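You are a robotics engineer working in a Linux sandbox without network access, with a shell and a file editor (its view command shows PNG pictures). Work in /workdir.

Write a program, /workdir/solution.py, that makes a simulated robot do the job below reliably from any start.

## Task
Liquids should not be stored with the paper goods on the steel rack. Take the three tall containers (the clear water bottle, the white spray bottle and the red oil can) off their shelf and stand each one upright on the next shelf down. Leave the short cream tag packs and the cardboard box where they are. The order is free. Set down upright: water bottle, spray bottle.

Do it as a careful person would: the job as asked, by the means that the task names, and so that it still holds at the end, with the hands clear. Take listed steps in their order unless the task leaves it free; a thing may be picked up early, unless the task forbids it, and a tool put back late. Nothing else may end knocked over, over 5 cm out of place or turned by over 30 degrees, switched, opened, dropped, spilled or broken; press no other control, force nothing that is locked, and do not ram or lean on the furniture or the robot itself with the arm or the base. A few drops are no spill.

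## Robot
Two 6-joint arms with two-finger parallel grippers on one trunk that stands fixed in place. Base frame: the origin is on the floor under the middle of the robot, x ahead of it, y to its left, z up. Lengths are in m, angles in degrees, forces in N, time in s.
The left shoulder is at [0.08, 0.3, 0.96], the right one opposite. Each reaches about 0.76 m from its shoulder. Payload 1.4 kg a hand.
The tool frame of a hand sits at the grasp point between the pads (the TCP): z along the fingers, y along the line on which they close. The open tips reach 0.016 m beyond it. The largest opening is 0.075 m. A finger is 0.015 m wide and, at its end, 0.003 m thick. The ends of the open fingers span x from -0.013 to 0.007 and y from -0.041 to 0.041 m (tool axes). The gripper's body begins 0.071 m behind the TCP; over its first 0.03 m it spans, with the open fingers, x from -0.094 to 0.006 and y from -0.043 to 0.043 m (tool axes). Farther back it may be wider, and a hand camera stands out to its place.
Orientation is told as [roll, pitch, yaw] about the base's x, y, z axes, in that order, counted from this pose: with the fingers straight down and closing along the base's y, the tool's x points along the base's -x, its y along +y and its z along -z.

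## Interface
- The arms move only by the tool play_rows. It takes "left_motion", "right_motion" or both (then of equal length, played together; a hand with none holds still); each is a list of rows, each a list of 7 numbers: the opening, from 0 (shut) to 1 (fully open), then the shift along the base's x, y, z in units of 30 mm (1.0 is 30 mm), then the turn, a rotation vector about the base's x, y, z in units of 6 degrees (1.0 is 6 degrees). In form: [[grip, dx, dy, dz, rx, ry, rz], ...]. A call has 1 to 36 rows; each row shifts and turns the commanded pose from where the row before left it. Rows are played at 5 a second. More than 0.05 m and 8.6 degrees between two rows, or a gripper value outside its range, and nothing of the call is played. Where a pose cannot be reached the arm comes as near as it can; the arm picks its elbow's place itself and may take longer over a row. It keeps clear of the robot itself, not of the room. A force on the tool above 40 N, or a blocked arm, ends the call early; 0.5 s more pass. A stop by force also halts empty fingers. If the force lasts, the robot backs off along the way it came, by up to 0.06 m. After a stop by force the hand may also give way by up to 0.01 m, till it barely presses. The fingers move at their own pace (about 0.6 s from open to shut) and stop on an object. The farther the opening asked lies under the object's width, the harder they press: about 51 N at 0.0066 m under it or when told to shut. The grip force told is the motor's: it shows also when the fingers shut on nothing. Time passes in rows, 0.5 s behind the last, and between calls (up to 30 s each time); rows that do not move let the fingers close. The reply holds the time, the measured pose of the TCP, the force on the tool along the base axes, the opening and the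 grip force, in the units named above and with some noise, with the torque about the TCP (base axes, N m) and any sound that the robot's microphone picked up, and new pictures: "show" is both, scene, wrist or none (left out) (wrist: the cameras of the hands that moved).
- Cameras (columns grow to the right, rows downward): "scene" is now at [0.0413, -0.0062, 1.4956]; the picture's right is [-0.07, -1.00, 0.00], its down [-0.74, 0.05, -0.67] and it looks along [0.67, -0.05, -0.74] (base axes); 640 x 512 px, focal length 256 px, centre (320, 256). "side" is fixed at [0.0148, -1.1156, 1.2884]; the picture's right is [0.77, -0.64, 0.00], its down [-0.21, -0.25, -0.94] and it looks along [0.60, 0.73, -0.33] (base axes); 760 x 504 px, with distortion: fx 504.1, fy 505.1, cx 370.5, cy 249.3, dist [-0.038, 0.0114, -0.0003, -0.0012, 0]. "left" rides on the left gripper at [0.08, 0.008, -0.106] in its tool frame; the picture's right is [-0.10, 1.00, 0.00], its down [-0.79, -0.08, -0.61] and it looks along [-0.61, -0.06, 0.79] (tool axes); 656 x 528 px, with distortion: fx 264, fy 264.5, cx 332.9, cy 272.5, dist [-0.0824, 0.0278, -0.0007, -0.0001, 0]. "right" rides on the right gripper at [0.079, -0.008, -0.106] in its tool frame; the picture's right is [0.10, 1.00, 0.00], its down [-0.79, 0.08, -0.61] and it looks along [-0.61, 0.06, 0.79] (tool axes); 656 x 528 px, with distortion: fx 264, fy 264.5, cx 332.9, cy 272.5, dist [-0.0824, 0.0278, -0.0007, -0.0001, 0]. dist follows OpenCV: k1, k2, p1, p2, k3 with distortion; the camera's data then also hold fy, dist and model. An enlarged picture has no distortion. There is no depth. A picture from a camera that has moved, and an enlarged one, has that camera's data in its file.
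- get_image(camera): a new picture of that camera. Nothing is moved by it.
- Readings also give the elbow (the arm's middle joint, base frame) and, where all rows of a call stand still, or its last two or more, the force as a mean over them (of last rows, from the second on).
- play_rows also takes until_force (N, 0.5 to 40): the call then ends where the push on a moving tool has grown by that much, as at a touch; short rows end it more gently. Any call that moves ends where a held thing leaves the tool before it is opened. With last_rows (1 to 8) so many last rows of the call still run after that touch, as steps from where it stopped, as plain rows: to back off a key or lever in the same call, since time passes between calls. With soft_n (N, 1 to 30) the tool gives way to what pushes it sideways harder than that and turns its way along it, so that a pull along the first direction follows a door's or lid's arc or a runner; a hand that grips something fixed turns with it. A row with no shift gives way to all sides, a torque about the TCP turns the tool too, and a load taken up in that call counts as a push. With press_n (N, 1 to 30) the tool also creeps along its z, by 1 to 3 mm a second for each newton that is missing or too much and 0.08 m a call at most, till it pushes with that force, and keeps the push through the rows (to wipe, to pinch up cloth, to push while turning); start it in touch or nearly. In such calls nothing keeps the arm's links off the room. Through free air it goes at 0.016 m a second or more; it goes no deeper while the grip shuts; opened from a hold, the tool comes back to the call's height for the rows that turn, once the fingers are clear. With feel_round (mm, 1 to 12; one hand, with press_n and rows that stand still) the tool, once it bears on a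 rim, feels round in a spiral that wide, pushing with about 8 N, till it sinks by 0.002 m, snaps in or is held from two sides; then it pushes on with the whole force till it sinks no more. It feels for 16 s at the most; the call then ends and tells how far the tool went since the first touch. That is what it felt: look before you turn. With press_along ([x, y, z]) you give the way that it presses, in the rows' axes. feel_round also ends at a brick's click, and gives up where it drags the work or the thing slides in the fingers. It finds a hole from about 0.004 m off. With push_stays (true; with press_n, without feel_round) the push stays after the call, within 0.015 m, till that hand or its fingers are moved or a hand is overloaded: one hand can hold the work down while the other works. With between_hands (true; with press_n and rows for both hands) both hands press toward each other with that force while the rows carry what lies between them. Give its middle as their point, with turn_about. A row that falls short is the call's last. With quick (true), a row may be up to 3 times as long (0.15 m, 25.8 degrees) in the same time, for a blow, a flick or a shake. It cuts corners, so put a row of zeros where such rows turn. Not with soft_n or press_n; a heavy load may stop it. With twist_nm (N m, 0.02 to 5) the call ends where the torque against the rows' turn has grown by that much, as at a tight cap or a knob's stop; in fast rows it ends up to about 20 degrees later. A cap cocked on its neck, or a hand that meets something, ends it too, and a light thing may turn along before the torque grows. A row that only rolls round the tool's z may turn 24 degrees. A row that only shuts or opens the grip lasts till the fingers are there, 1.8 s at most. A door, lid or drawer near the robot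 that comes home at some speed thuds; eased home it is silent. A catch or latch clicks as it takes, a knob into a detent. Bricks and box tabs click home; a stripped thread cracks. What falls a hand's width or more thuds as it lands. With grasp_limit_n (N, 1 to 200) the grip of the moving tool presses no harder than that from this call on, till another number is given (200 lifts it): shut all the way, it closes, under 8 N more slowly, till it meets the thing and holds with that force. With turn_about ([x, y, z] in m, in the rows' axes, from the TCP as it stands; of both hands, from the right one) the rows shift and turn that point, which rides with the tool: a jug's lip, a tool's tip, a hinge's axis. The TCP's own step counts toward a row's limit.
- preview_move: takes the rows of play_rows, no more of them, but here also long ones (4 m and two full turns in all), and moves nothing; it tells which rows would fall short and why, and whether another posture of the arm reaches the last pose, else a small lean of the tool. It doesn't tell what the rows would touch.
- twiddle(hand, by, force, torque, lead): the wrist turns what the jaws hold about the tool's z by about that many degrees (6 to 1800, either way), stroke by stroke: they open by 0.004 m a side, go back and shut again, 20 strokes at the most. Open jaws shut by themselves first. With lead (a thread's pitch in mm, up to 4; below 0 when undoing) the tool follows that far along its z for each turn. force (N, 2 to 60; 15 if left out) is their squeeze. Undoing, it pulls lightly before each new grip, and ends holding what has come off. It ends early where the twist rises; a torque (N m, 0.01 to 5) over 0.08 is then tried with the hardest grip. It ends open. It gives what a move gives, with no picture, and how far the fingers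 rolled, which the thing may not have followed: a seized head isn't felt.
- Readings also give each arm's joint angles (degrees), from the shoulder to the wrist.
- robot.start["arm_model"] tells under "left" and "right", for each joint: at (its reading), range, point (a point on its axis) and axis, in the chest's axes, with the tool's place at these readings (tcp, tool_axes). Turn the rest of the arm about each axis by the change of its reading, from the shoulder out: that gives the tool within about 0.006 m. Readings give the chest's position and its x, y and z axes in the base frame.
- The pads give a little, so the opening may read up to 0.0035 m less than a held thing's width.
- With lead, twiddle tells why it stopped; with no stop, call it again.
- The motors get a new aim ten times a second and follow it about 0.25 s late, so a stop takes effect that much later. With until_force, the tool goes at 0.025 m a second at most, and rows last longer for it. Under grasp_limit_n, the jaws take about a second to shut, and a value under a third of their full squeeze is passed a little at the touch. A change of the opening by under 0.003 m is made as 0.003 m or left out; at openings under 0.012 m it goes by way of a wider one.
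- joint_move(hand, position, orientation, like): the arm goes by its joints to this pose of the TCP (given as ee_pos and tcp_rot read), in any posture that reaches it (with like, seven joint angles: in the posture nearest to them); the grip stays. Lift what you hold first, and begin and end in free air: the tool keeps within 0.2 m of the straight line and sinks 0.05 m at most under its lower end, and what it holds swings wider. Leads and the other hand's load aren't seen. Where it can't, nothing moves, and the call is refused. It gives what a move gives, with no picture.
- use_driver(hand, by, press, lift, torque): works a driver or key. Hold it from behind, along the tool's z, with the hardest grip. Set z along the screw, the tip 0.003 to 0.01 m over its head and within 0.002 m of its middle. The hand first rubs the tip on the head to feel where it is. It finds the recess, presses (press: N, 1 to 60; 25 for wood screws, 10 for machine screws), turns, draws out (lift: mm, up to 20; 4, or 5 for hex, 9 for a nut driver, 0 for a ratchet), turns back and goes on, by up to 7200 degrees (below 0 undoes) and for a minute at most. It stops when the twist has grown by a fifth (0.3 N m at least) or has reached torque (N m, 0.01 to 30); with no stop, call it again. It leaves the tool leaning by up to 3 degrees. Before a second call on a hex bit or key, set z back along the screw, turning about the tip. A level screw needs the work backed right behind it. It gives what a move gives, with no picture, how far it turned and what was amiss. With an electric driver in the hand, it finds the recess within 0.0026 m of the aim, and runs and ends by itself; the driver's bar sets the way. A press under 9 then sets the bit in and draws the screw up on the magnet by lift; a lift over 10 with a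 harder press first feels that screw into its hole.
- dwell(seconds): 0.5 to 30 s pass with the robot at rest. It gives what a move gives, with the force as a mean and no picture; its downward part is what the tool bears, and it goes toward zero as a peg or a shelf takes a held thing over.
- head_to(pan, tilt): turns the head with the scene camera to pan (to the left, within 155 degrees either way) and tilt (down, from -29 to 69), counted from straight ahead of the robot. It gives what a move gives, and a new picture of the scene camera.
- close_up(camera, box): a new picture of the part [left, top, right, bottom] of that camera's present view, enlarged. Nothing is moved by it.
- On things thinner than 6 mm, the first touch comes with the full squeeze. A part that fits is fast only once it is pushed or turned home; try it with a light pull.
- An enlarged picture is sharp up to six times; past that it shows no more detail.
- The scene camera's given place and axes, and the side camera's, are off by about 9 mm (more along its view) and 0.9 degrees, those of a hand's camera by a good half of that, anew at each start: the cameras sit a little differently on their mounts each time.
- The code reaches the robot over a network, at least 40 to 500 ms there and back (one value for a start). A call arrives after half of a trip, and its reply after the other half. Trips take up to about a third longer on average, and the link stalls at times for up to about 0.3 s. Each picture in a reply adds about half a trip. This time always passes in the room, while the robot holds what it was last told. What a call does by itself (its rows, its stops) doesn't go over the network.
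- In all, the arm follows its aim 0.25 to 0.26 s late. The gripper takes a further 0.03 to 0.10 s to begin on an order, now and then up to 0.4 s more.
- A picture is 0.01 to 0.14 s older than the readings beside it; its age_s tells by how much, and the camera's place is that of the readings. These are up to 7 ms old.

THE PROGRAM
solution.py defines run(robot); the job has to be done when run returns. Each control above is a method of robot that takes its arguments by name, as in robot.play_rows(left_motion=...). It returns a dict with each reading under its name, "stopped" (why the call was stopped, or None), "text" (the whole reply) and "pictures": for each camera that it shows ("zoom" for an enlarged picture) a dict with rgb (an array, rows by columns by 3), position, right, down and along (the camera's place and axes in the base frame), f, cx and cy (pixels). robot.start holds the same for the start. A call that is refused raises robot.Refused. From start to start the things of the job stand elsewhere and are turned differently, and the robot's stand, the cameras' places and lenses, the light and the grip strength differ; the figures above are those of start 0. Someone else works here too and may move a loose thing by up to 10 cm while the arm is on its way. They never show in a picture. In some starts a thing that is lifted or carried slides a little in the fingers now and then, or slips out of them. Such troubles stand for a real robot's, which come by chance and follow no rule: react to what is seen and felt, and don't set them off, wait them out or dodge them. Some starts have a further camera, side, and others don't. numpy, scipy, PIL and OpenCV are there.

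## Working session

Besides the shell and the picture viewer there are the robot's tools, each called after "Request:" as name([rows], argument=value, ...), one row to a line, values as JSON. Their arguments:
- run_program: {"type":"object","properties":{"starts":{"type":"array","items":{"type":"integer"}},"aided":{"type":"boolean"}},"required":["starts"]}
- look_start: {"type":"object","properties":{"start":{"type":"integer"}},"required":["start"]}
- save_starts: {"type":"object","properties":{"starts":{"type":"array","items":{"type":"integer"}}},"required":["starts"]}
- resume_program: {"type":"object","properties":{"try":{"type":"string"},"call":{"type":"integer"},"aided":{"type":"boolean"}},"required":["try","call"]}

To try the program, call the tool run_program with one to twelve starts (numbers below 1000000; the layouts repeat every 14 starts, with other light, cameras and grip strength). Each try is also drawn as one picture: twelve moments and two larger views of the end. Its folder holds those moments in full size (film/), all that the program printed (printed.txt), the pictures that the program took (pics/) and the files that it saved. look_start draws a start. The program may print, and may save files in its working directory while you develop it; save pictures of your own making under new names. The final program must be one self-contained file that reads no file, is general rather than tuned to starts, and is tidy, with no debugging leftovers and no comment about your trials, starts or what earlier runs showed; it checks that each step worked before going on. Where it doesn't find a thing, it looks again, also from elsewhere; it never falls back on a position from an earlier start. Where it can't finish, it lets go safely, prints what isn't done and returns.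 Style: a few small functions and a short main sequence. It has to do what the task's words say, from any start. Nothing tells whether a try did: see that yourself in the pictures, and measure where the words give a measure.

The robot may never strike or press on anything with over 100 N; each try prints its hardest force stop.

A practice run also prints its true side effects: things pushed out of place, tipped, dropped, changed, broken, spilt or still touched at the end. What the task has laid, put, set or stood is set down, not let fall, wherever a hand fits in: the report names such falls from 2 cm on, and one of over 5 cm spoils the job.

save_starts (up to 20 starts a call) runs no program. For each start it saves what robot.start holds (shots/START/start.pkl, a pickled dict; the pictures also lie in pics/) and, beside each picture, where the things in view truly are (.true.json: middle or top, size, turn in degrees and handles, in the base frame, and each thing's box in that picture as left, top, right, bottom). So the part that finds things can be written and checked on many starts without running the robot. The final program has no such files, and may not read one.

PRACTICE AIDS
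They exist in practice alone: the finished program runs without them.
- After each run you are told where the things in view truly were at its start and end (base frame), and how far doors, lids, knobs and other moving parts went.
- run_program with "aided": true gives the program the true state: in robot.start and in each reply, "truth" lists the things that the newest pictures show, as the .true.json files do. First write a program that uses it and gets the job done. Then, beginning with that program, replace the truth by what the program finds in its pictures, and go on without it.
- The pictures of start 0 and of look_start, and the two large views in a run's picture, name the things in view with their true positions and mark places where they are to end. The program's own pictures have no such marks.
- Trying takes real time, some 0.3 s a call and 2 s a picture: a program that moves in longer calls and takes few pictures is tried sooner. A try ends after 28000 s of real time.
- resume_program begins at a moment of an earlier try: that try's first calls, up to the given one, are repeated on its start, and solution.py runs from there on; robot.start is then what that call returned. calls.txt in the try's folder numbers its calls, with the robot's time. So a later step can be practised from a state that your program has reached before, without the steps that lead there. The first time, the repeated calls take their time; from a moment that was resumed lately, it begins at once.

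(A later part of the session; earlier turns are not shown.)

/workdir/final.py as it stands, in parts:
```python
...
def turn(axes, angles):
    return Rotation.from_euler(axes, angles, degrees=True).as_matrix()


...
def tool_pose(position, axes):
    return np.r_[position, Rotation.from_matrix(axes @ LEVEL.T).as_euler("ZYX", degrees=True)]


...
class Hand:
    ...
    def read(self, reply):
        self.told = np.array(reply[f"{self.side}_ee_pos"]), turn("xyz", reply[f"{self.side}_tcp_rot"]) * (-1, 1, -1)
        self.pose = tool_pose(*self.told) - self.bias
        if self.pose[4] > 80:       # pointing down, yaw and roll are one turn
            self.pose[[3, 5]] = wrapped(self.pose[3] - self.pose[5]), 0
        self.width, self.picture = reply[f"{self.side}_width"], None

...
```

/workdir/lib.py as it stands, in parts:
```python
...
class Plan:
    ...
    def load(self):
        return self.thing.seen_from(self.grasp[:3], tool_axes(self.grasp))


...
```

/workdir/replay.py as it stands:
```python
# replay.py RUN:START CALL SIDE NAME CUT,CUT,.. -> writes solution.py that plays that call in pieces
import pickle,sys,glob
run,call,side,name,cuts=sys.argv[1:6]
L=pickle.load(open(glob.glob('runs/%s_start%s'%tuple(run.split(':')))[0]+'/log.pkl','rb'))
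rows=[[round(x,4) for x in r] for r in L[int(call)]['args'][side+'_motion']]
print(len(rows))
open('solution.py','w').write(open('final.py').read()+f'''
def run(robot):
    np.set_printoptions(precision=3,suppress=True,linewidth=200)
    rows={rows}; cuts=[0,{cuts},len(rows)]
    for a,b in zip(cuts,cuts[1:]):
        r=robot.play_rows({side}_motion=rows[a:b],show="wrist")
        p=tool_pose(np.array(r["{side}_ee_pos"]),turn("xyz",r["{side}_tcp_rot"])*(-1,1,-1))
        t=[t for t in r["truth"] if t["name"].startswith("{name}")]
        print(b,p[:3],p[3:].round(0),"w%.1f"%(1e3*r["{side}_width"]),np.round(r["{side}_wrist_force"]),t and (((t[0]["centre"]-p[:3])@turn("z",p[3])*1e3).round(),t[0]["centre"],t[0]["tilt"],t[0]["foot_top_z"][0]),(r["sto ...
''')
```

```bash
cd /workdir && ls runs/028_start142/pics | tr '\n' ' '; echo; ls runs/029_start142/pics | tr '\n' ' '; cat mont.py; sed -n 52,70p runs/028_start142/calls.txt | cut -c1-200
```

```text
000_left.json 000_left.png 000_right.json 000_right.png 000_scene.json 000_scene.png 000_side.json 000_side.png 006_scene.json 006_scene.png 007_scene.json 007_scene.png 008_zoom.json 008_zoom.png 009_zoom.json 009_zoom.png 010_zoom.json 010_zoom.png 014_zoom.json 014_zoom.png 015_zoom.json 015_zoom.png 016_zoom.json 016_zoom.png 017_left.json 017_left.png 021_left.json 021_left.png 025_left.json 025_left.png 032_left.json 032_left.png 036_left.json 036_left.png 044_left.json 044_left.png 048_left.json 048_left.png 052_left.json 052_left.png 056_scene.json 056_scene.png 057_zoom.json 057_zoom.png 058_zoom.json 058_zoom.png 062_zoom.json 062_zoom.png 063_zoom.json 063_zoom.png 064_right.json 064_right.png 068_right.json 068_right.png 071_right.json 071_right.png 078_right.json 078_right.png 085_scene.json 085_scene.png 086_zoom.json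 086_zoom.png 089_left.json 089_left.png 095_right.json 095_right.png 101_left.json 101_left.png 107_right.json 107_right.png 114_zoom.json 114_zoom.png 115_right.json 115_right.png 118_right.json 118_right.png 121_right.json 121_right.png 127_right.json 127_right.png 131_right.json 131_right.png 138_right.json 138_right.png 142_right.json 142_right.png 145_right.json 145_right.png 148_scene.json 148_scene.png 151_left.json 151_left.png 157_right.json 157_right.png 162_left.json 162_left.png 168_right.json 168_right.png 
081_right.json 081_right.png 082_right.json 082_right.png 082_scene.json 082_scene.png 083_right.json 083_right.png 083_scene.json 083_scene.png 084_right.json 084_right.png 084_scene.json 084_scene.png 085_right.json 085_right.png 085_scene.json 085_scene.png 086_right.json 086_right.png 086_scene.json 086_scene.png 087_right.json 087_right.png 087_scene.json 087_scene.png 088_right.json 088_right.png 088_scene.json 088_scene.png 089_right.json 089_right.png 089_scene.json 089_scene.png import sys,cv2,numpy as np
def mont(files,out,cols=3,scale=1.0,crop=None):
    ims=[]
    for f in files:
        im=cv2.imread(f) if isinstance(f,str) else f
        if crop: im=im[crop[1]:crop[3],crop[0]:crop[2]]
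        ims.append(cv2.resize(im,None,fx=scale,fy=scale,interpolation=cv2.INTER_CUBIC if scale>1 else cv2.INTER_AREA))
    h=max(i.shape[0] for i in ims);w=max(i.shape[1] for i in ims)
    rows=(len(ims)+cols-1)//cols
    M=np.zeros((rows*h,cols*w,3),np.uint8)
    for k,i in enumerate(ims): M[k//cols*h:k//cols*h+i.shape[0],k%cols*w:k%cols*w+i.shape[1]]=i
    cv2.imwrite(out,M)
if __name__=='__main__':
    mont(sys.argv[4:],sys.argv[1],int(sys.argv[2]),float(sys.argv[3]))
52 107.6 s get_image
53 110.6 s play_rows
54 111.8 s dwell
55 111.9 s get_image
56 114.8 s play_rows
57 116.0 s dwell
58 116.1 s get_image
59 122.8 s play_rows
60 124.0 s dwell
61 128.9 s play_rows
62 130.0 s dwell
63 130.2 s get_image
64 135.8 s play_rows
65 136.9 s dwell
66 143.2 s play_rows
67 144.3 s dwell
68 145.5 s head_to
69 147.5 s close_up
70 151.4 s play_rows
```

```bash
cd /workdir && python mont.py v/a.png 3 0.8 runs/028_start142/pics/071_right.png runs/028_start142/pics/078_right.png runs/029_start142/pics/082_right.png runs/029_start142/pics/084_right.png runs/029_start142/pics/086_right.png runs/029_start142/pics/088_right.png
```

```text
(no output)
```

View /workdir/v/a.png

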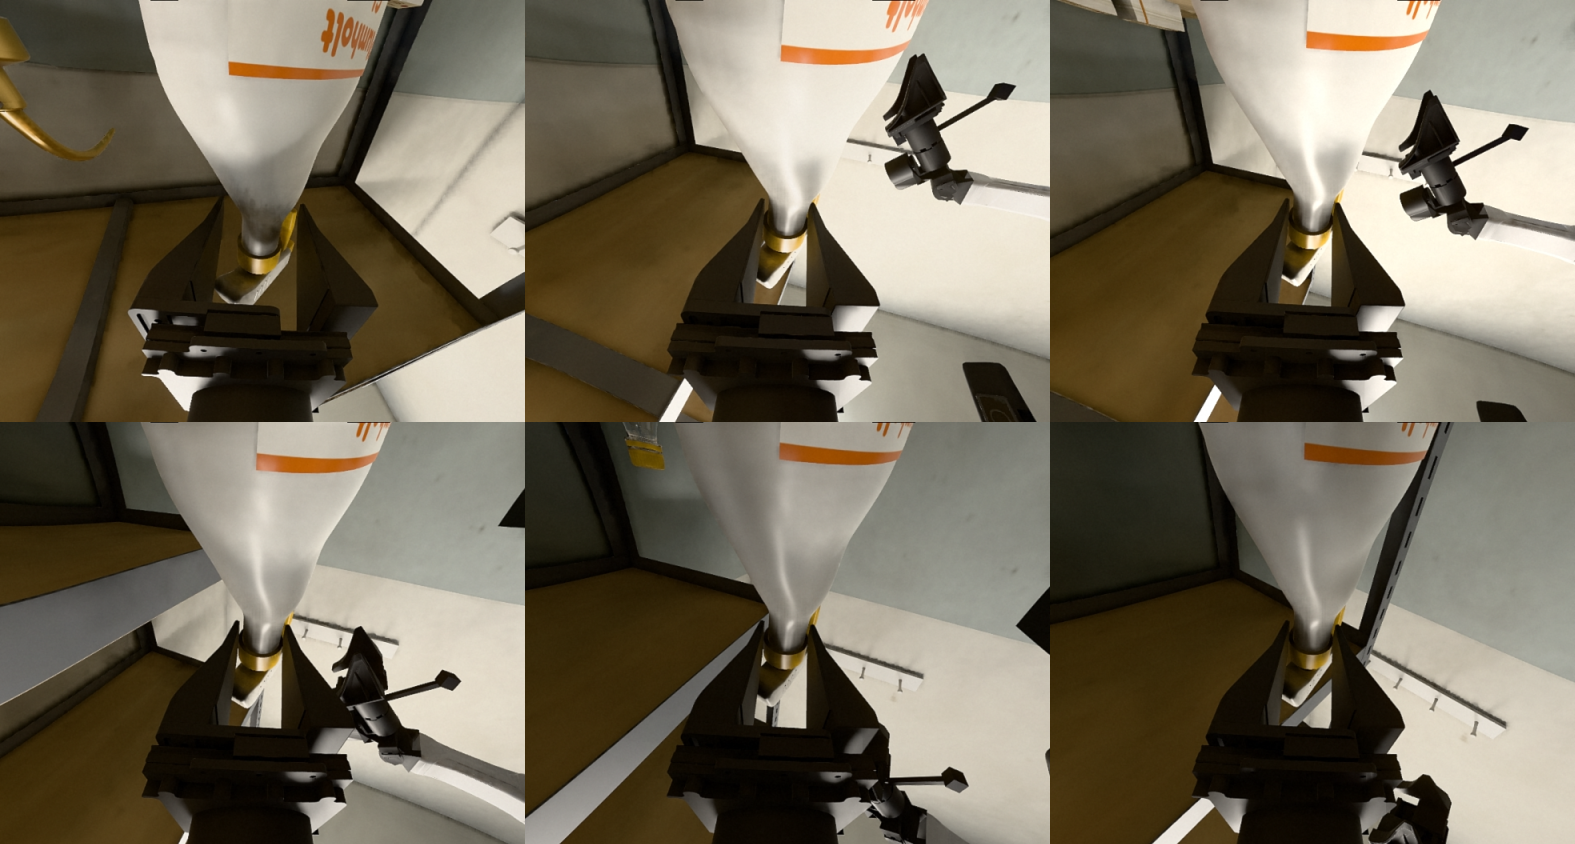

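```bash
cd /workdir && python - <<'E'
import pickle,numpy as np
np.set_printoptions(precision=2,suppress=True,linewidth=200)
L=pickle.load(open('runs/028_start142/log.pkl','rb'))
for n in (59,61):
    print(n,L[n]['call'],L[n]['right_width'],L[n]['right_gripper_force'],L[n]['clock'])
print(np.array(L[61]['args']['right_motion']))
E
python replay.py 028:142 61 right spray 2,4,6,8,10,12,14,16,18
```

```text
59 play_rows 0.0304 53.9 122.8
61 play_rows 0.032 53.9 128.9
[[ 0.   -0.   -0.    0.16  0.08 -0.1   0.  ]
 [ 0.   -0.01 -0.01  0.49  0.25 -0.3   0.  ]
 [ 0.   -0.04 -0.03  0.65  0.33 -0.41  0.  ]
 [ 0.   -0.06 -0.04  0.64  0.33 -0.4   0.  ]
 [ 0.   -0.08 -0.06  0.64  0.33 -0.4   0.01]
 [ 0.   -0.1  -0.07  0.55  0.24 -0.29  0.  ]
 [ 0.   -0.12 -0.05  0.33  0.    0.01  0.  ]
 [ 0.   -0.12 -0.05  0.33  0.    0.01  0.  ]
 [ 0.   -0.25 -0.08  0.3  -0.06 -0.08  0.31]
 [ 0.   -0.36 -0.1   0.26 -0.12 -0.14  0.55]
 [ 0.   -0.36 -0.1   0.25 -0.13 -0.14  0.55]
 [ 0.   -0.42 -0.21  0.12 -0.18 -0.14  0.65]
 [ 0.   -0.53 -0.41 -0.15 -0.31 -0.14  0.86]
 [ 0.   -0.52 -0.41 -0.2  -0.33 -0.1   0.86]
 [ 0.   -0.51 -0.41 -0.24 -0.35 -0.07  0.85]
 [ 0.   -0.51 -0.41 -0.28 -0.36 -0.03  0.85]
 [ 0.   -0.5  -0.41 -0.31 -0.36  0.02  0.85]
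 [ 0.   -0.5  -0.42 -0.33 -0.34  0.06  0.86]
 [ 0.   -0.51 -0.42 -0.33 -0.32  0.1   0.86]
 [ 0.   -0.38 -0.32 -0.24 -0.23  0.09  0.65]
 [ 0.   -0.13 -0.11 -0.08 -0.07  0.03  0.22]]
21
```

Request:
resume_program(try="028_start142", call=60, aided=true)

```text
start 142: the program ran to its end; ended at 137 s after 10 calls; force stops 0; side effects: none; picture: runs/030_start142/film.png
truly, at the start (base frame, m): water bottle middle [0.632, 0.206, 1.054], turned -140.0 degrees; fourth rack shelf top [0.715, -0.15, 0.524], turned -90.0 degrees; spray bottle middle [0.589, 0.057, 1.083], turned -128.0 degrees; oil can middle [0.657, -0.07, 1.041], turned -178.0 degrees; small tag pack middle [0.58, 0.317, 0.966], turned -3.0 degrees; small tag pack middle [0.58, 0.402, 0.966], turned -4.0 degrees; extra large tag pack middle [0.58, -0.193, 0.966], turned 3.0 degrees; lid middle [0.632, 0.206, 1.158], turned -140.0 degrees
truly, at the end (base frame, m): water bottle middle [0.623, 0.305, 0.63], turned -109.0 degrees; fourth rack shelf top [0.715, -0.15, 0.524], turned -90.0 degrees; spray bottle middle [0.513, -0.004, 1.083], turned -102.0 degrees; oil can middle [0.657, -0.07, 1.041], turned -178.0 degrees; spray bottle trigger middle [0.52, 0.032, 1.173], turned to -0.0 degrees (shut 0.0, open 20.0); extra large tag pack middle [0.58, -0.193, 0.966], turned 3.0 degrees; small tag pack middle [0.58, 0.317, 0.966], turned -3.0 degrees; small tag pack middle [0.58, 0.402, 0.966], turned -4.0 degrees; duct tape middle [0.576, 0.036, 1.396], turned -77.0 degrees; large tag pack middle [0.8, -0.098, 0.966], turned -90.0 degrees; duct tape middle [0.575, 0.171, 1.396], turned -84.0 degrees; large tag pack middle [0.8, 0.022, 0.966], turned -90.0 degrees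; extra large tag pack middle [0.8, -0.198, 0.966], turned -90.0 degrees; masking tape middle [0.576, 0.342, 1.384], turned -76.0 degrees; medium tag pack middle [0.8, 0.142, 0.966], turned -90.0 degrees; lid middle [0.623, 0.305, 0.734], turned -109.0 degrees
truly, parts that move: spray bottle trigger turns from 0 (shut) to 20 (open) degrees: -0 at the start, -0 to -0 on the way, -0 at the end
2 [0.597 0.051 1.129] [19. -2.  5.] w30.4 [-6. -4. -3.] (array([ -5.,   8., -46.]), [0.589, 0.057, 1.083], 1, 0.948) 
4 [0.597 0.051 1.13 ] [18. -2.  5.] w30.4 [-1. -0. -4.] (array([ -5.,   8., -47.]), [0.589, 0.057, 1.083], 1, 0.948) 
6 [0.596 0.051 1.131] [18. -2.  6.] w30.4 [-7. -5. -8.] (array([ -5.,   7., -48.]), [0.589, 0.057, 1.083], 1, 0.948) 
8 [0.595 0.052 1.13 ] [18. -0.  5.] w30.4 [-0.  0.  0.] (array([ -7.,   8., -46.]), [0.586, 0.057, 1.084], 2, 0.947) stopped in row 2 (right hand): the arm was blocked; the commanded pose
10 [0.579 0.049 1.131] [23.  1.  4.] w31.2 [8. 5. 0.] (array([ -5.,   7., -46.]), [0.572, 0.053, 1.085], 3, 0.947) 
12 [0.554 0.039 1.131] [30.  1.  2.] w30.0 [8. 8. 0.] (array([ -4.,   8., -45.]), [0.547, 0.044, 1.086], 5, 0.946) 
14 [0.524 0.015 1.129] [41.  2. -1.] w30.0 [8. 5. 1.] (array([ 14.,   5., -45.]), [0.531, 0.027, 1.084], 3, 0.947) 
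16 [ 0.493 -0.008  1.128] [51.  2. -5.] w30.4 [5. 3. 1.] (array([ 17.,   3., -43.]), [0.501, 0.007, 1.085], 7, 0.946) 
18 [ 0.465 -0.035  1.118] [61.  5. -8.] w0.0 [ 0.  1. -0.] (array([ 52., -33., -34.]), [0.519, -0.005, 1.084], 2, 0.948) stopped in row 2 (right hand): the held thing left the tool; the comma
21 [ 0.437 -0.06   1.096] [71.  9. -8.] w0.0 [ 5.  2. -0.] (array([ 77., -54., -13.]), [0.513, -0.004, 1.083], 0, 0.948)
```

```bash
cd /workdir && cat > h1.py <<'E'
import pickle,glob,sys,numpy as np
from lib import *
np.set_printoptions(precision=3,suppress=True,linewidth=200)
name=sys.argv[1]
for d in sorted(sum([glob.glob('runs/%s_*'%r) for r in sys.argv[2:]],[])):
    try: L=pickle.load(open(d+'/log.pkl','rb')); F=pickle.load(open(d+'/fits.pkl','rb'))
    except Exception: continue
    done=set()
    for i,f in enumerate(F):
        if f['who']=='carry' and f['kind'].startswith(name) and f['n'] not in done:
            done.add(f['n'])
            t=[t for t in L[f['n']].get('truth',[]) if t['name']==f['kind']]
            g=F[i-1]
            if t: t=t[0]; print(d[5:],f['side'][0],'grasp',g['pose'][[0,1,2]],g['pose'][3:].round(0),'halt',f['pose'][:3],f['pose'][3:].round(0),'est foot %.3f'%f['foot'][2],'true foot',t['foot_top_z'][0],'tilt',t['tilt'],'w %.1f'%(1e3*f['width']))
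E
python h1.py spray 025 026 028
```

```text
025_start101 r grasp [0.706 0.033 1.133] [ 25. -10.   0.] halt [ 0.426 -0.064  1.184] [ 77. -13.   2.] est foot 0.981 true foot 0.984 tilt 7 w 32.5
025_start108 l grasp [0.621 0.144 1.137] [ 1. -6.  0.] halt [0.417 0.012 1.17 ] [-85.  -9.  -0.] est foot 0.979 true foot 0.978 tilt 8 w 29.8
025_start111 l grasp [0.59  0.07  1.134] [-41.  -6.  -0.] halt [0.399 0.089 1.166] [-67.  -3.  -2.] est foot 0.980 true foot 0.966 tilt 5 w 30.1
025_start113 l grasp [0.711 0.11  1.136] [ 20. -15.  -0.] halt [ 0.419 -0.105  1.172] [-102.  -19.   -1.] est foot 0.985 true foot 0.98 tilt 3 w 29.9
025_start115 r grasp [0.704 0.038 1.138] [ 30. -10.  -0.] halt [ 0.414 -0.108  1.183] [ 67. -10.   2.] est foot 0.992 true foot 0.994 tilt 8 w 30.0
025_start116 l grasp [0.638 0.023 1.138] [-34.  -6.  -0.] halt [0.417 0.062 1.17 ] [-72.  -9.  -2.] est foot 0.976 true foot 0.974 tilt 3 w 29.5
025_start117 r grasp [ 0.605 -0.015  1.138] [-5. -6.  0.] halt [ 0.299 -0.033  1.145] [83. -8.  1.] est foot 0.956 true foot 0.953 tilt 2 w 30.0
025_start118 r grasp [0.579 0.104 1.138] [-4. -6. -0.] halt [ 0.416 -0.005  1.17 ] [84. -8.  1.] est foot 0.981 true foot 0.98 tilt 4 w 30.0
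025_start119 l grasp [0.651 0.129 1.139] [-0. -6. -0.] halt [0.432 0.052 1.18 ] [-78.  -9.   0.] est foot 0.989 true foot 0.987 tilt 6 w 29.5
025_start120 r grasp [ 0.682 -0.035  1.136] [42. -6.  0.] halt [ 0.427 -0.015  1.171] [77. -6.  2.] est foot 0.982 true foot 0.976 tilt 3 w 30.3
025_start121 l grasp [0.642 0.032 1.137] [-51.  -6.   0.] halt [0.401 0.066 1.178] [-70.  -8.  -2.] est foot 0.988 true foot 0.982 tilt 4 w 32.0
025_start122 l grasp [0.607 0.145 1.137] [ 2. -6.  0.] halt [0.361 0.054 1.157] [-81.  -9.   1.] est foot 0.968 true foot 0.967 tilt 7 w 29.9
026_start123 l grasp [ 0.621 -0.12   1.138] [-20. -10.   0.] halt [0.404 0.036 1.177] [-82. -12.  -2.] est foot 0.988 true foot 0.979 tilt 2 w 29.2
026_start126 l grasp [0.646 0.02  1.137] [10. -7.  0.] halt [0.401 0.051 1.163] [-78.  -9.  -1.] est foot 0.974 true foot 0.969 tilt 6 w 30.0
026_start127 l grasp [0.71  0.121 1.136] [ 20. -10.   0.] halt [0.43  0.049 1.164] [-80. -11.   0.] est foot 0.977 true foot 0.974 tilt 1 w 29.7
026_start132 l grasp [0.562 0.109 1.137] [-10.  -6.   0.] halt [0.399 0.145 1.191] [-65.  -8.  -0.] est foot 1.004 true foot 0.998 tilt 3 w 30.0
026_start138 r grasp [0.574 0.044 1.138] [10. -6.  0.] halt [0.396 0.013 1.158] [87. -8.  0.] est foot 0.968 true foot 0.963 tilt 1 w 30.0
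026_start139 r grasp [0.606 0.055 1.135] [-7. -6.  0.] halt [ 0.411 -0.078  1.174] [79. -6.  1.] est foot 0.988 true foot 0.984 tilt 1 w 30.4
028_start123 r grasp [ 0.619 -0.119  1.137] [-17.  -6.  -0.] halt [ 0.382 -0.02   1.169] [82. -6.  2.] est foot 0.982 true foot 0.971 tilt 3 w 29.8
028_start139 r grasp [0.606 0.055 1.137] [-6. -6.  0.] halt [ 0.373 -0.064  1.174] [83. -7.  1.] est foot 0.983 true foot 0.98 tilt 2 w 30.3
028_start140 r grasp [0.651 0.018 1.137] [ 9. -6. -0.] halt [ 0.399 -0.028  1.169] [80. -7.  2.] est foot 0.980 true foot 0.977 tilt 3 w 30.0
028_start141 l grasp [0.712 0.099 1.135] [ 13. -10.   0.] halt [0.404 0.095 1.166] [-71. -13.   0.] est foot 0.979 true foot 0.975 tilt 3 w 30.0
028_start142 r grasp [0.581 0.048 1.137] [18. -6.  0.] halt [ 0.405 -0.071  1.162] [74. -3.  3.] est foot 0.964 true foot 0.947 tilt 13 w 32.0
028_start143 r grasp [0.706 0.023 1.138] [ 31. -10.  -0.] halt [ 0.436 -0.046  1.185] [ 83. -14.   2.] est foot 0.991 true foot 0.993 tilt 8 w 29.1
028_start144 l grasp [0.642 0.018 1.135] [-34.  -6.   0.] halt [ 0.398 -0.013  1.16 ] [-84.  -7.  -2.] est foot 0.973 true foot 0.97 tilt 3 w 30.2
028_start145 r grasp [ 0.59  -0.017  1.137] [-4. -6. -0.] halt [ 0.407 -0.045  1.173] [77. -6.  2.] est foot 0.985 true foot 0.979 tilt 2 w 30.0
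028_start146 r grasp [0.559 0.113 1.136] [-4. -6.  0.] halt [ 0.282 -0.01   1.146] [89. -7.  2.] est foot 0.958 true foot 0.956 tilt 5 w 30.4
028_start147 l grasp [0.647 0.127 1.139] [-0. -6.  0.] halt [0.38  0.036 1.163] [-83. -11.  -0.] est foot 0.976 true foot 0.971 tilt 8 w 29.8
028_start155 l grasp [0.712 0.107 1.136] [ 13. -10.  -0.] halt [0.382 0.037 1.164] [-82. -14.  -0.] est foot 0.977 true foot 0.971 tilt 3 w 29.8
028_start157 l grasp [0.709 0.037 1.137] [ 2. -6. -0.] halt [0.425 0.088 1.183] [-74.  -9.  -1.] est foot 0.994 true foot 0.991 tilt 9 w 30.2
```

```bash
cd /workdir && cat > rp2.py <<'E'
# rp2.py EXTRA_MM: the lift of 028:142 with more height, then its carry
import pickle,sys,numpy as np
L=pickle.load(open('runs/028_start142/log.pkl','rb'))
a=np.array(L[61]['args']['right_motion']); b=np.array(L[64]['args']['right_motion'])
e=float(sys.argv[1])/30
a[2:8,3]+=e/6; b[:8,3]-=e/8
open('solution.py','w').write(open('final.py').read()+f'''
def run(robot):
    np.set_printoptions(precision=3,suppress=True,linewidth=200)
    for rows in ({a.round(4).tolist()},[[0]*7]*5,{b.round(4).tolist()}):
        r=robot.play_rows(right_motion=rows,show="wrist")
        p=tool_pose(np.array(r["right_ee_pos"]),turn("xyz",r["right_tcp_rot"])*(-1,1,-1))
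        t=[t for t in r["truth"] if t["name"].startswith("spray")]
        print(p[:3],p[3:].round(0),"w%.1f"%(1e3*r["right_width"]),np.round(r["right_wrist_force"]),t and (((t[0]["centre"]-p[:3])@turn("z",p[3])*1e3).round(),t[0]["centre"],t[0]["tilt"],t[0]["foot_top_z"][0]),(r["stopped"] or "")[:70])
''')
E
python rp2.py 25
```

```text
(no output)
```

Request:
resume_program(try="028_start142", call=60, aided=true)

```text
start 142: the program ran to its end; ended at 132 s after 3 calls; force stops 0; side effects: spray tipped; spray was dropped, not set down; spray bottle was let fall 10 cm into its place; picture: runs/031_start142/film.png
truly, at the start (base frame, m): water bottle middle [0.632, 0.206, 1.054], turned -140.0 degrees; fourth rack shelf top [0.715, -0.15, 0.524], turned -90.0 degrees; spray bottle middle [0.589, 0.057, 1.083], turned -128.0 degrees; oil can middle [0.657, -0.07, 1.041], turned -178.0 degrees; small tag pack middle [0.58, 0.317, 0.966], turned -3.0 degrees; small tag pack middle [0.58, 0.402, 0.966], turned -4.0 degrees; extra large tag pack middle [0.58, -0.193, 0.966], turned 3.0 degrees; lid middle [0.632, 0.206, 1.158], turned -140.0 degrees
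truly, at the end (base frame, m): water bottle middle [0.623, 0.305, 0.63], turned -109.0 degrees; fourth rack shelf top [0.715, -0.15, 0.524], turned -90.0 degrees; spray bottle middle [0.737, 0.038, 0.993], turned -84.0 degrees; oil can middle [0.661, -0.083, 1.041], turned 177.0 degrees; small tag pack middle [0.58, 0.317, 0.966], turned -3.0 degrees; small tag pack middle [0.58, 0.402, 0.966], turned -4.0 degrees; medium tag pack middle [0.8, 0.262, 0.966], turned -90.0 degrees; medium tag pack middle [0.8, 0.142, 0.966], turned -90.0 degrees; lid middle [0.623, 0.305, 0.734], turned -109.0 degrees; spray bottle trigger middle [0.823, 0.084, 1.003], turned to -0.0 degrees (shut 0.0, open 20.0); large tag pack middle [0.806, 0.023, 0.966], turned -92.0 degrees; masking tape middle [0.576, 0.342, 1.384], turned -76.0 degrees; duct tape middle [0.575, 0.171, 1.396], turned -84.0 degrees; large tag pack middle [0.8, -0.098, 0.966], turned -90.0 degrees; duct tape middle [0.576, 0.036, 1.396], turned -77.0 degrees
truly, parts that move: spray bottle trigger turns from 0 (shut) to 20 (open) degrees: -0 at the start, -0 to -0 on the way, -0 at the end
[0.562 0.042 1.238] [27. -9.  7.] w0.0 [-1.  0.  0.] (array([ 153.,  -84., -245.]), [0.737, 0.037, 0.993], 83, 0.945) stopped in row 12 (right hand): the held thing left the tool; the comm
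[0.562 0.043 1.238] [27. -9.  7.] w0.0 [0. 0. 0.] (array([ 153.,  -84., -245.]), [0.737, 0.038, 0.993], 83, 0.945) 
[0.57  0.262 1.02 ] [ 21. -13.  14.] w0.0 [-0. -0.  2.] (array([  76., -269.,  -27.]), [0.737, 0.038, 0.993], 83, 0.945)
```

```bash
cd /workdir && cat > rp2.py <<'E'
# rp2.py EXPR: calls built from the lift a and the carry b of 028:142
import pickle,sys,numpy as np
L=pickle.load(open('runs/028_start142/log.pkl','rb'))
a=np.array(L[61]['args']['right_motion']); b=np.array(L[64]['args']['right_motion'])
e=float(sys.argv[1])/30
a[2:8,3]+=e/6; b[:8,3]-=e/8
Z=lambda n,g=0: np.c_[np.full(n,g),np.zeros((n,6))]
def S(n,g,fwd=0,up=0,left=0,yaw=18):
    c,s=np.cos(np.radians(yaw)),np.sin(np.radians(yaw))
    r=Z(n,g); r[:,1:4]=np.array([fwd*c-left*s,fwd*s+left*c,up])/30/n; return r
V=lambda *x: np.vstack(x)
calls=[c.round(4).tolist() for c in eval(sys.argv[2])]
open('solution.py','w').write(open('final.py').read()+f'''
def run(robot):
    np.set_printoptions(precision=3,suppress=True,linewidth=200)
    for rows in {calls}:
        r=robot.play_rows(right_motion=rows,show="wrist")
        p=tool_pose(np.array(r["right_ee_pos"]),turn("xyz",r["right_tcp_rot"])*(-1,1,-1))
        t=[t for t in r["truth"] if t["name"].startswith("spray")]
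        print(p[:3],p[3:].round(0),"w%.1f"%(1e3*r["right_width"]),np.round(r["right_wrist_force"]),t and (((t[0]["centre"]-p[:3])@turn("z",p[3])*1e3).round(),t[0]["centre"],t[0]["tilt"],t[0]["foot_top_z"][0]),(r["stopped"] or "")[:70])
        if "left the tool" in (r["stopped"] or ""): break
''')
E
python rp2.py 25 "[V(a[:8],Z(28))]"
```

```text
(no output)
```

Request:
resume_program(try="028_start142", call=60, aided=true)

```text
start 142: the program ran to its end; ended at 133 s after 1 calls; force stops 0; side effects: spray is still touched; picture: runs/032_start142/film.png
truly, at the start (base frame, m): water bottle middle [0.632, 0.206, 1.054], turned -140.0 degrees; fourth rack shelf top [0.715, -0.15, 0.524], turned -90.0 degrees; spray bottle middle [0.589, 0.057, 1.083], turned -128.0 degrees; oil can middle [0.657, -0.07, 1.041], turned -178.0 degrees; small tag pack middle [0.58, 0.317, 0.966], turned -3.0 degrees; small tag pack middle [0.58, 0.402, 0.966], turned -4.0 degrees; extra large tag pack middle [0.58, -0.193, 0.966], turned 3.0 degrees; lid middle [0.632, 0.206, 1.158], turned -140.0 degrees
truly, at the end (base frame, m): water bottle middle [0.623, 0.305, 0.63], turned -109.0 degrees; fourth rack shelf top [0.715, -0.15, 0.524], turned -90.0 degrees; spray bottle middle [0.589, 0.051, 1.089], turned -134.0 degrees; oil can middle [0.657, -0.07, 1.041], turned -178.0 degrees; spray bottle trigger middle [0.63, 0.09, 1.168], turned to -0.0 degrees (shut 0.0, open 20.0); duct tape middle [0.576, 0.036, 1.396], turned -77.0 degrees; duct tape middle [0.575, 0.171, 1.396], turned -84.0 degrees; large tag pack middle [0.8, 0.022, 0.966], turned -90.0 degrees; small tag pack middle [0.58, 0.317, 0.966], turned -3.0 degrees; medium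 tag pack middle [0.8, 0.142, 0.966], turned -90.0 degrees; small tag pack middle [0.58, 0.402, 0.966], turned -4.0 degrees; extra large tag pack middle [0.58, -0.193, 0.966], turned 3.0 degrees; large tag pack middle [0.8, -0.098, 0.966], turned -90.0 degrees; medium tag pack middle [0.8, 0.262, 0.966], turned -90.0 degrees; masking tape middle [0.576, 0.342, 1.384], turned -76.0 degrees; extra large tag pack middle [0.8, -0.198, 0.966], turned -90.0 degrees
truly, parts that move: spray bottle trigger turns from 0 (shut) to 20 (open) degrees: -0 at the start, -0 to -0 on the way, -0 at the end
[0.595 0.051 1.154] [18.  1.  5.] w32.4 [ 0. -0.  0.] (array([ -6.,   2., -65.]), [0.589, 0.051, 1.089], 14, 0.944) stopped in row 36 (right hand): the arm was blocked; the commanded pos
```

```bash
cd /workdir && python rp2.py 25 "[S(3,.72,fwd=-30),S(5,.72,fwd=39,up=-5),Z(5),V(a[:8],Z(28))]"
```

```text
(no output)
```

Request:
resume_program(try="028_start142", call=58, aided=true)

```text
start 142: the program ran to its end; ended at 130 s after 4 calls; force stops 0; side effects: spray is still touched; picture: runs/033_start142/film.png
truly, at the start (base frame, m): water bottle middle [0.632, 0.206, 1.054], turned -140.0 degrees; fourth rack shelf top [0.715, -0.15, 0.524], turned -90.0 degrees; spray bottle middle [0.589, 0.057, 1.083], turned -128.0 degrees; oil can middle [0.657, -0.07, 1.041], turned -178.0 degrees; small tag pack middle [0.58, 0.317, 0.966], turned -3.0 degrees; small tag pack middle [0.58, 0.402, 0.966], turned -4.0 degrees; extra large tag pack middle [0.58, -0.193, 0.966], turned 3.0 degrees; lid middle [0.632, 0.206, 1.158], turned -140.0 degrees
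truly, at the end (base frame, m): water bottle middle [0.623, 0.305, 0.63], turned -109.0 degrees; fourth rack shelf top [0.715, -0.15, 0.524], turned -90.0 degrees; spray bottle middle [0.594, 0.053, 1.089], turned -132.0 degrees; oil can middle [0.657, -0.07, 1.041], turned -178.0 degrees; spray bottle trigger middle [0.634, 0.095, 1.167], turned to -0.0 degrees (shut 0.0, open 20.0); duct tape middle [0.576, 0.036, 1.396], turned -77.0 degrees; duct tape middle [0.575, 0.171, 1.396], turned -84.0 degrees; large tag pack middle [0.8, 0.022, 0.966], turned -90.0 degrees; small tag pack middle [0.58, 0.317, 0.966], turned -3.0 degrees; medium tag pack middle [0.8, 0.142, 0.966], turned -90.0 degrees; small tag pack middle [0.58, 0.402, 0.966], turned -4.0 degrees; extra large tag pack middle [0.58, -0.193, 0.966], turned 3.0 degrees; large tag pack middle [0.8, -0.098, 0.966], turned -90.0 degrees; medium tag pack middle [0.8, 0.262, 0.966], turned -90.0 degrees; masking tape middle [0.576, 0.342, 1.384], turned -76.0 degrees; extra large tag pack middle [0.8, -0.198, 0.966], turned -90.0 degrees
truly, parts that move: spray bottle trigger turns from 0 (shut) to 20 (open) degrees: -0 at the start, -0 to -0 on the way, -0 at the end
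[0.573 0.043 1.117] [18. -1.  4.] w53.8 [6. 5. 0.] (array([ 19.,   9., -34.]), [0.589, 0.057, 1.083], 0, 0.948) 
[0.606 0.053 1.124] [18. -2.  5.] w53.8 [-6. -4. -2.] (array([-15.,   9., -41.]), [0.589, 0.057, 1.083], 0, 0.948) 
[0.606 0.054 1.124] [19. -2.  5.] w31.2 [-4. -3.  1.] (array([-15.,   9., -40.]), [0.589, 0.058, 1.084], 2, 0.947) 
[0.604 0.056 1.153] [19. -0.  5.] w32.8 [-1. -1. -1.] (array([-11.,   1., -64.]), [0.594, 0.053, 1.089], 15, 0.944) stopped in row 36 (right hand): the arm was blocked; the commanded pos
```

View /workdir/runs/032_start142/film.png

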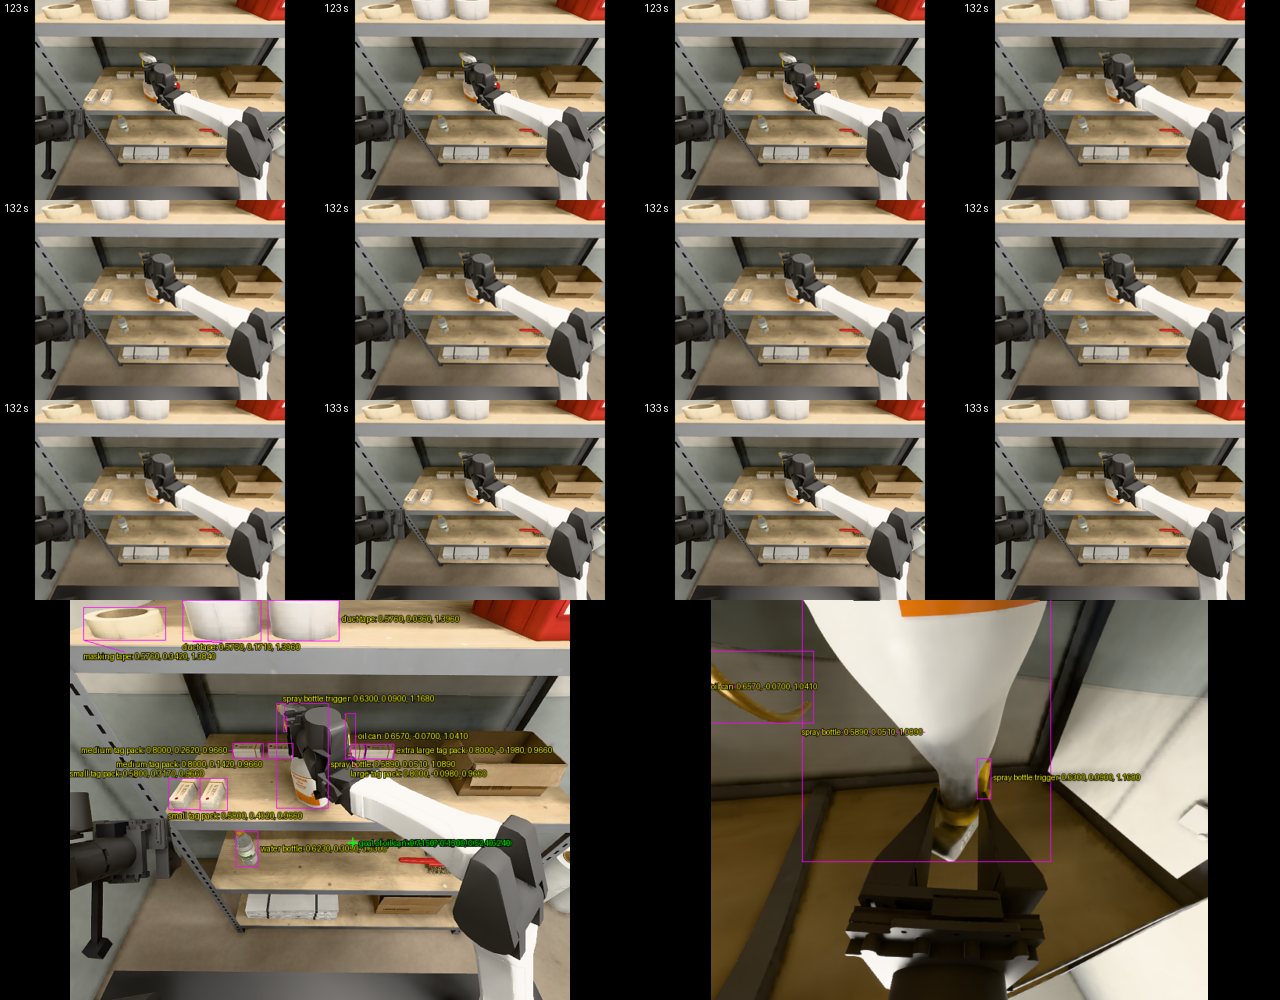

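```bash
cd /workdir && python rp2.py 25 "[V(a[:8],Z(8),-a[:8][::-1],Z(2)),Z(3,.55),Z(3,.72),S(3,.72,fwd=-30),S(5,.72,fwd=30),Z(5),V(a[:8],Z(8),-a[:8][::-1],Z(2))]"
```

```text
(no output)
```

Request:
resume_program(try="028_start142", call=60, aided=true)

```text
start 142: the program ran to its end; ended at 144 s after 7 calls; force stops 0; side effects: spray is still touched; picture: runs/034_start142/film.png
truly, at the start (base frame, m): water bottle middle [0.632, 0.206, 1.054], turned -140.0 degrees; fourth rack shelf top [0.715, -0.15, 0.524], turned -90.0 degrees; spray bottle middle [0.589, 0.057, 1.083], turned -128.0 degrees; oil can middle [0.657, -0.07, 1.041], turned -178.0 degrees; small tag pack middle [0.58, 0.317, 0.966], turned -3.0 degrees; small tag pack middle [0.58, 0.402, 0.966], turned -4.0 degrees; extra large tag pack middle [0.58, -0.193, 0.966], turned 3.0 degrees; lid middle [0.632, 0.206, 1.158], turned -140.0 degrees
truly, at the end (base frame, m): water bottle middle [0.623, 0.305, 0.63], turned -109.0 degrees; fourth rack shelf top [0.715, -0.15, 0.524], turned -90.0 degrees; spray bottle middle [0.582, 0.057, 1.085], turned -126.0 degrees; oil can middle [0.657, -0.07, 1.041], turned -178.0 degrees; spray bottle trigger middle [0.61, 0.089, 1.173], turned to -0.0 degrees (shut 0.0, open 20.0); duct tape middle [0.576, 0.036, 1.396], turned -77.0 degrees; large tag pack middle [0.8, 0.022, 0.966], turned -90.0 degrees; duct tape middle [0.575, 0.171, 1.396], turned -84.0 degrees; medium tag pack middle [0.8, 0.142, 0.966], turned -90.0 degrees; small tag pack middle [0.58, 0.317, 0.966], turned -3.0 degrees; extra large tag pack middle [0.58, -0.193, 0.966], turned 3.0 degrees; small tag pack middle [0.58, 0.402, 0.966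], turned -4.0 degrees; large tag pack middle [0.8, -0.098, 0.966], turned -90.0 degrees; medium tag pack middle [0.8, 0.262, 0.966], turned -90.0 degrees; extra large tag pack middle [0.8, -0.198, 0.966], turned -90.0 degrees; masking tape middle [0.576, 0.342, 1.384], turned -76.0 degrees
truly, parts that move: spray bottle trigger turns from 0 (shut) to 20 (open) degrees: -0 at the start, -0 to -0 on the way, -0 at the end
[0.6   0.049 1.152] [18. -6.  6.] w32.4 [3. 2. 4.] (array([ -2.,   4., -65.]), [0.597, 0.052, 1.087], 9, 0.944) 
[0.599 0.048 1.137] [18. -3.  5.] w41.3 [0. 1. 1.] (array([ -8.,   0., -52.]), [0.591, 0.046, 1.085], 5, 0.946) 
[0.598 0.048 1.133] [18. -2.  5.] w54.2 [-1. -0.  2.] (array([ -8.,  -2., -49.]), [0.591, 0.044, 1.084], 3, 0.947) 
[0.574 0.041 1.12 ] [18. -1.  5.] w54.2 [7. 4. 2.] (array([ 10.,  -4., -37.]), [0.585, 0.041, 1.083], 0, 0.948) 
[0.597 0.049 1.129] [17. -2.  5.] w54.2 [-7. -6. -2.] (array([ -8.,  -4., -45.]), [0.59, 0.043, 1.084], 2, 0.947) 
[0.597 0.048 1.129] [18. -2.  5.] w30.4 [-3. -3.  0.] (array([ -8.,   6., -45.]), [0.588, 0.051, 1.084], 2, 0.947) 
[0.596 0.052 1.13 ] [18. -2.  5.] w30.0 [0. 1. 1.] (array([-11.,   9., -45.]), [0.582, 0.057, 1.085], 4, 0.946)
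```

```bash
cd /workdir && cat blk.py blk2.py; python - <<'E'
import pickle,glob
seen=set()
for d in sorted(glob.glob('runs/0[12]*/log.pkl')):
    for r in pickle.load(open(d,'rb')):
        s=r.get('stopped') if isinstance(r,dict) else None
        if s:
            import re
            k=re.sub(r'[-\d.]+','#',s.replace('left hand','H').replace('right hand','H'))
            if k not in seen: seen.add(k); print(d,s); 
E
```

```text
# command vs measured at the ends of loaded calls
import pickle,glob,numpy as np
from lib import *
from scipy.spatial.transform import Rotation as Rot
np.set_printoptions(linewidth=200,precision=1,suppress=True)
out=[]
for d in sorted(glob.glob('runs/021_*')):
    L=pickle.load(open(d+'/log.pkl','rb'))
    for s in SIDE:
        told=lambda e:(np.array(e[s+'_ee_pos']),Rot.from_matrix(turn('xyz',e[s+'_tcp_rot'])*(-1,1,-1)))
        p,R=told(L[0])
        for e in L[1:]:
            rows=e.get('args',{}).get(s+'_motion')
            if not rows: continue
            for r in rows: p=p+np.array(r[1:4])*.03; R=Rot.from_rotvec(np.array(r[4:])*6,degrees=True)*R
            q,Q=told(e); er=(R*Q.inv())
            za=np.degrees(np.arccos(R.as_matrix()[:,2]@Q.as_matrix()[:,2]))
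            out.append((np.degrees(er.magnitude()),za,np.linalg.norm(p-q)*1e3,d[-3:],e['n'],s[0],(e['stopped'] or '')[:50],np.array(e[s+'_joint angles'])[4:]))
            if e['stopped'] or 'out of reach' in e['text']: break
for o in sorted(out,key=lambda o:-o[0])[:16]: print('%.1f %.1f %.0f'%o[:3],*o[3:])
import pickle,glob,numpy as np
from lib import *
from scipy.spatial.transform import Rotation as Rot
KN={k.name:k for k in KINDS}
out=[]
for d in sorted(glob.glob('runs/021_*')):
    L=pickle.load(open(d+'/log.pkl','rb')); F={f['n']:f for f in pickle.load(open(d+'/fits.pkl','rb')) if f['who']=='deliver'}
    for s in SIDE:
        told=lambda e:(np.array(e[s+'_ee_pos']),Rot.from_matrix(turn('xyz',e[s+'_tcp_rot'])*(-1,1,-1)))
        p,R=told(L[0])
        for e in L[1:]:
            rows=e.get('args',{}).get(s+'_motion')
            if not rows: continue
            for r in rows: p=p+np.array(r[1:4])*.03; R=Rot.from_rotvec(np.array(r[4:])*6,degrees=True)*R
            q,Q=told(e)
            if e['n'] in F:
                f=F[e['n']]; load=Thing(KN[f['kind']],f['foot'],f['axes']).seen_from(f['pose'][:3],tool_axes(f['pose']))
                za=np.degrees(np.arccos(R.as_matrix()[:,2]@Q.as_matrix()[:,2]))
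                P_=(f['pose']+f['bias'])[None]; out.append('mpos %.0f '%(1e3*np.linalg.norm(Arm(s,P_).aims(load)[0]-P_[:,:3]))+str(np.round(e[s+'_joint angles']))+'%-5s %s %s z %.1f model %.1f  pos %.0f q5 %.0f'%(f['kind'][:5],d[-3:],s[0],za,Arm(s,(f['pose']+f['bias'])[None]).droop(load)[0],np.linalg.norm(p-q)*1e3,e[s+'_joint angles'][5]))
            if e['stopped'] or 'out of reach' in e['text']: break
print('\n'.join(sorted(out)))Traceback (most recent call last):
  File "<stdin>", line 4, in <module>
EOFError: Ran out of input
```

```bash
cd /workdir && python - <<'E'
import pickle,glob,re
seen=set()
for d in sorted(glob.glob('runs/0[12]*/log.pkl')):
    try: L=pickle.load(open(d,'rb'))
    except Exception: continue
    for r in L:
        s=r.get('stopped') if isinstance(r,dict) else None
        if s:
            k=re.sub(r'[-\d.]+','#',s.replace('left hand','H').replace('right hand','H'))
            if k not in seen: seen.add(k); print(d,s); 
E
python blk.py; tail -3 runs/032_start142/calls.txt
```

```text
runs/018_start3/log.pkl stopped in row 26 (left hand): the arm was blocked; the commanded pose is now the measured one
runs/020_start3/log.pkl stopped in row 27 (left hand): the held thing left the tool; the commanded pose is now the measured one
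runs/021_start108/log.pkl stopped in row 8 (left hand): the force on the tool passed its limit at 47 N (the readings are from after the stop); the commanded pose is now the measured one
40.8 39.0 202 108 12 l stopped in row 11 (left hand): the held thing left [-1.3 94.9  1.4]
21.4 13.0 112 101 41 r stopped in row 24 (right hand): the arm was blocke [-49.1  30.8  27.6]
13.5 8.5 57 107 39 r  [-41.3  36.6  13.6]
13.5 7.8 60 100 27 r  [-35.   34.7  12.5]
13.3 6.6 57 109 27 r  [-34.   29.2   7. ]
13.2 6.9 56 111 12 l  [-21.   32.1   2.1]
13.2 7.0 62 102 26 l  [-40.5  30.1  13.4]
13.2 7.5 59 110 39 r  [-43.2  34.2  10.5]
12.9 7.6 58 103 26 r  [-41.8  35.3   8.1]
12.7 8.4 57 104 12 l  [-30.7  39.1   7.5]
11.6 7.2 54 105 26 l  [-37.8  35.3  13.8]
10.7 4.7 49 106 40 r  [-36.3  23.7  12.7]
10.3 8.3 53 105 41 l  [-22.8  58.5 -89.2]
9.8 7.4 51 102 39 l  [-13.2  53.2 -93.6]
9.4 7.8 45 104 39 l  [-31.7  59.9 -91.8]
8.7 6.4 46 109 40 l  [-15.3  50.9  -5.2]
59 122.8 s play_rows
60 124.0 s dwell
61 132.4 s play_rows
```

```bash
cd /workdir && cat runs/034_start142/calls.txt | tail -9 && python - <<'E'
open('solution.py','w').write(open('final.py').read()+'''
def run(robot):
    np.set_printoptions(precision=3,suppress=True,linewidth=200)
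    a=np.array([[0,0,0,.16,.08,-.1,0],[0,-.01,-.01,.49,.25,-.3,0],[0,-.04,-.03,.65,.33,-.41,0],[0,-.06,-.04,.64,.33,-.4,0],[0,-.08,-.06,.64,.33,-.4,.01],[0,-.1,-.07,.55,.24,-.29,0],[0,-.12,-.05,.33,0,.01,0],[0,-.12,-.05,.33,0,.01,0],[0,0,0,.4,0,0,0]])
    told=lambda e:(np.array(e['right_ee_pos']),Rotation.from_matrix(turn('xyz',e['right_tcp_rot'])*(-1,1,-1)))
    p0,R0=told(robot.start); S=[p0,R0]
    def play(rows,name,**o):
        r=robot.play_rows(right_motion=np.array(rows).tolist(),show="wrist" if name else "none",**o)
        for x in rows: S[0]=S[0]+np.array(x[1:4])*.03; S[1]=Rotation.from_rotvec(np.array(x[4:])*6,degrees=True)*S[1]
        q,Q=told(r)
        t=[t for t in r.get("truth",[]) if t["name"].startswith("spray")]
        print(name,'z %.3f'%q[2],'err %.0f mm %.1f deg'%(1e3*np.linalg.norm(S[0]-q),np.degrees((S[1]*Q.inv()).magnitude())),"w%.1f"%(1e3*r["right_width"]),np.round(r["right_wrist_force"]),t and (t[0]["tilt"],t[0]["foot_top_z"][0]),r["stopped"])
        if r["stopped"]: S[:]=q,Q
        return r
    def home():
        d=np.r_[0,(p0-S[0])/.03,(R0*S[1].inv()).as_rotvec(degrees=True)/6]
        play([d/8]*8,'')
    for name,o in (('plain',{}),('until',dict(until_force=40)),('quick',dict(quick=True)),('soft',dict(soft_n=30)),('twist',dict(twist_nm=5))):
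        try: r=play(a,name,**o)
        except robot.Refused as e: print(name,e); continue
        if name=='plain': print(r['text'][:1500])
        home()
''')
E
```

```text
59 122.8 s play_rows
60 124.0 s dwell
61 129.9 s play_rows
62 131.4 s play_rows
63 133.0 s play_rows
64 134.3 s play_rows
65 136.1 s play_rows
66 138.2 s play_rows
67 144.2 s play_rows
```

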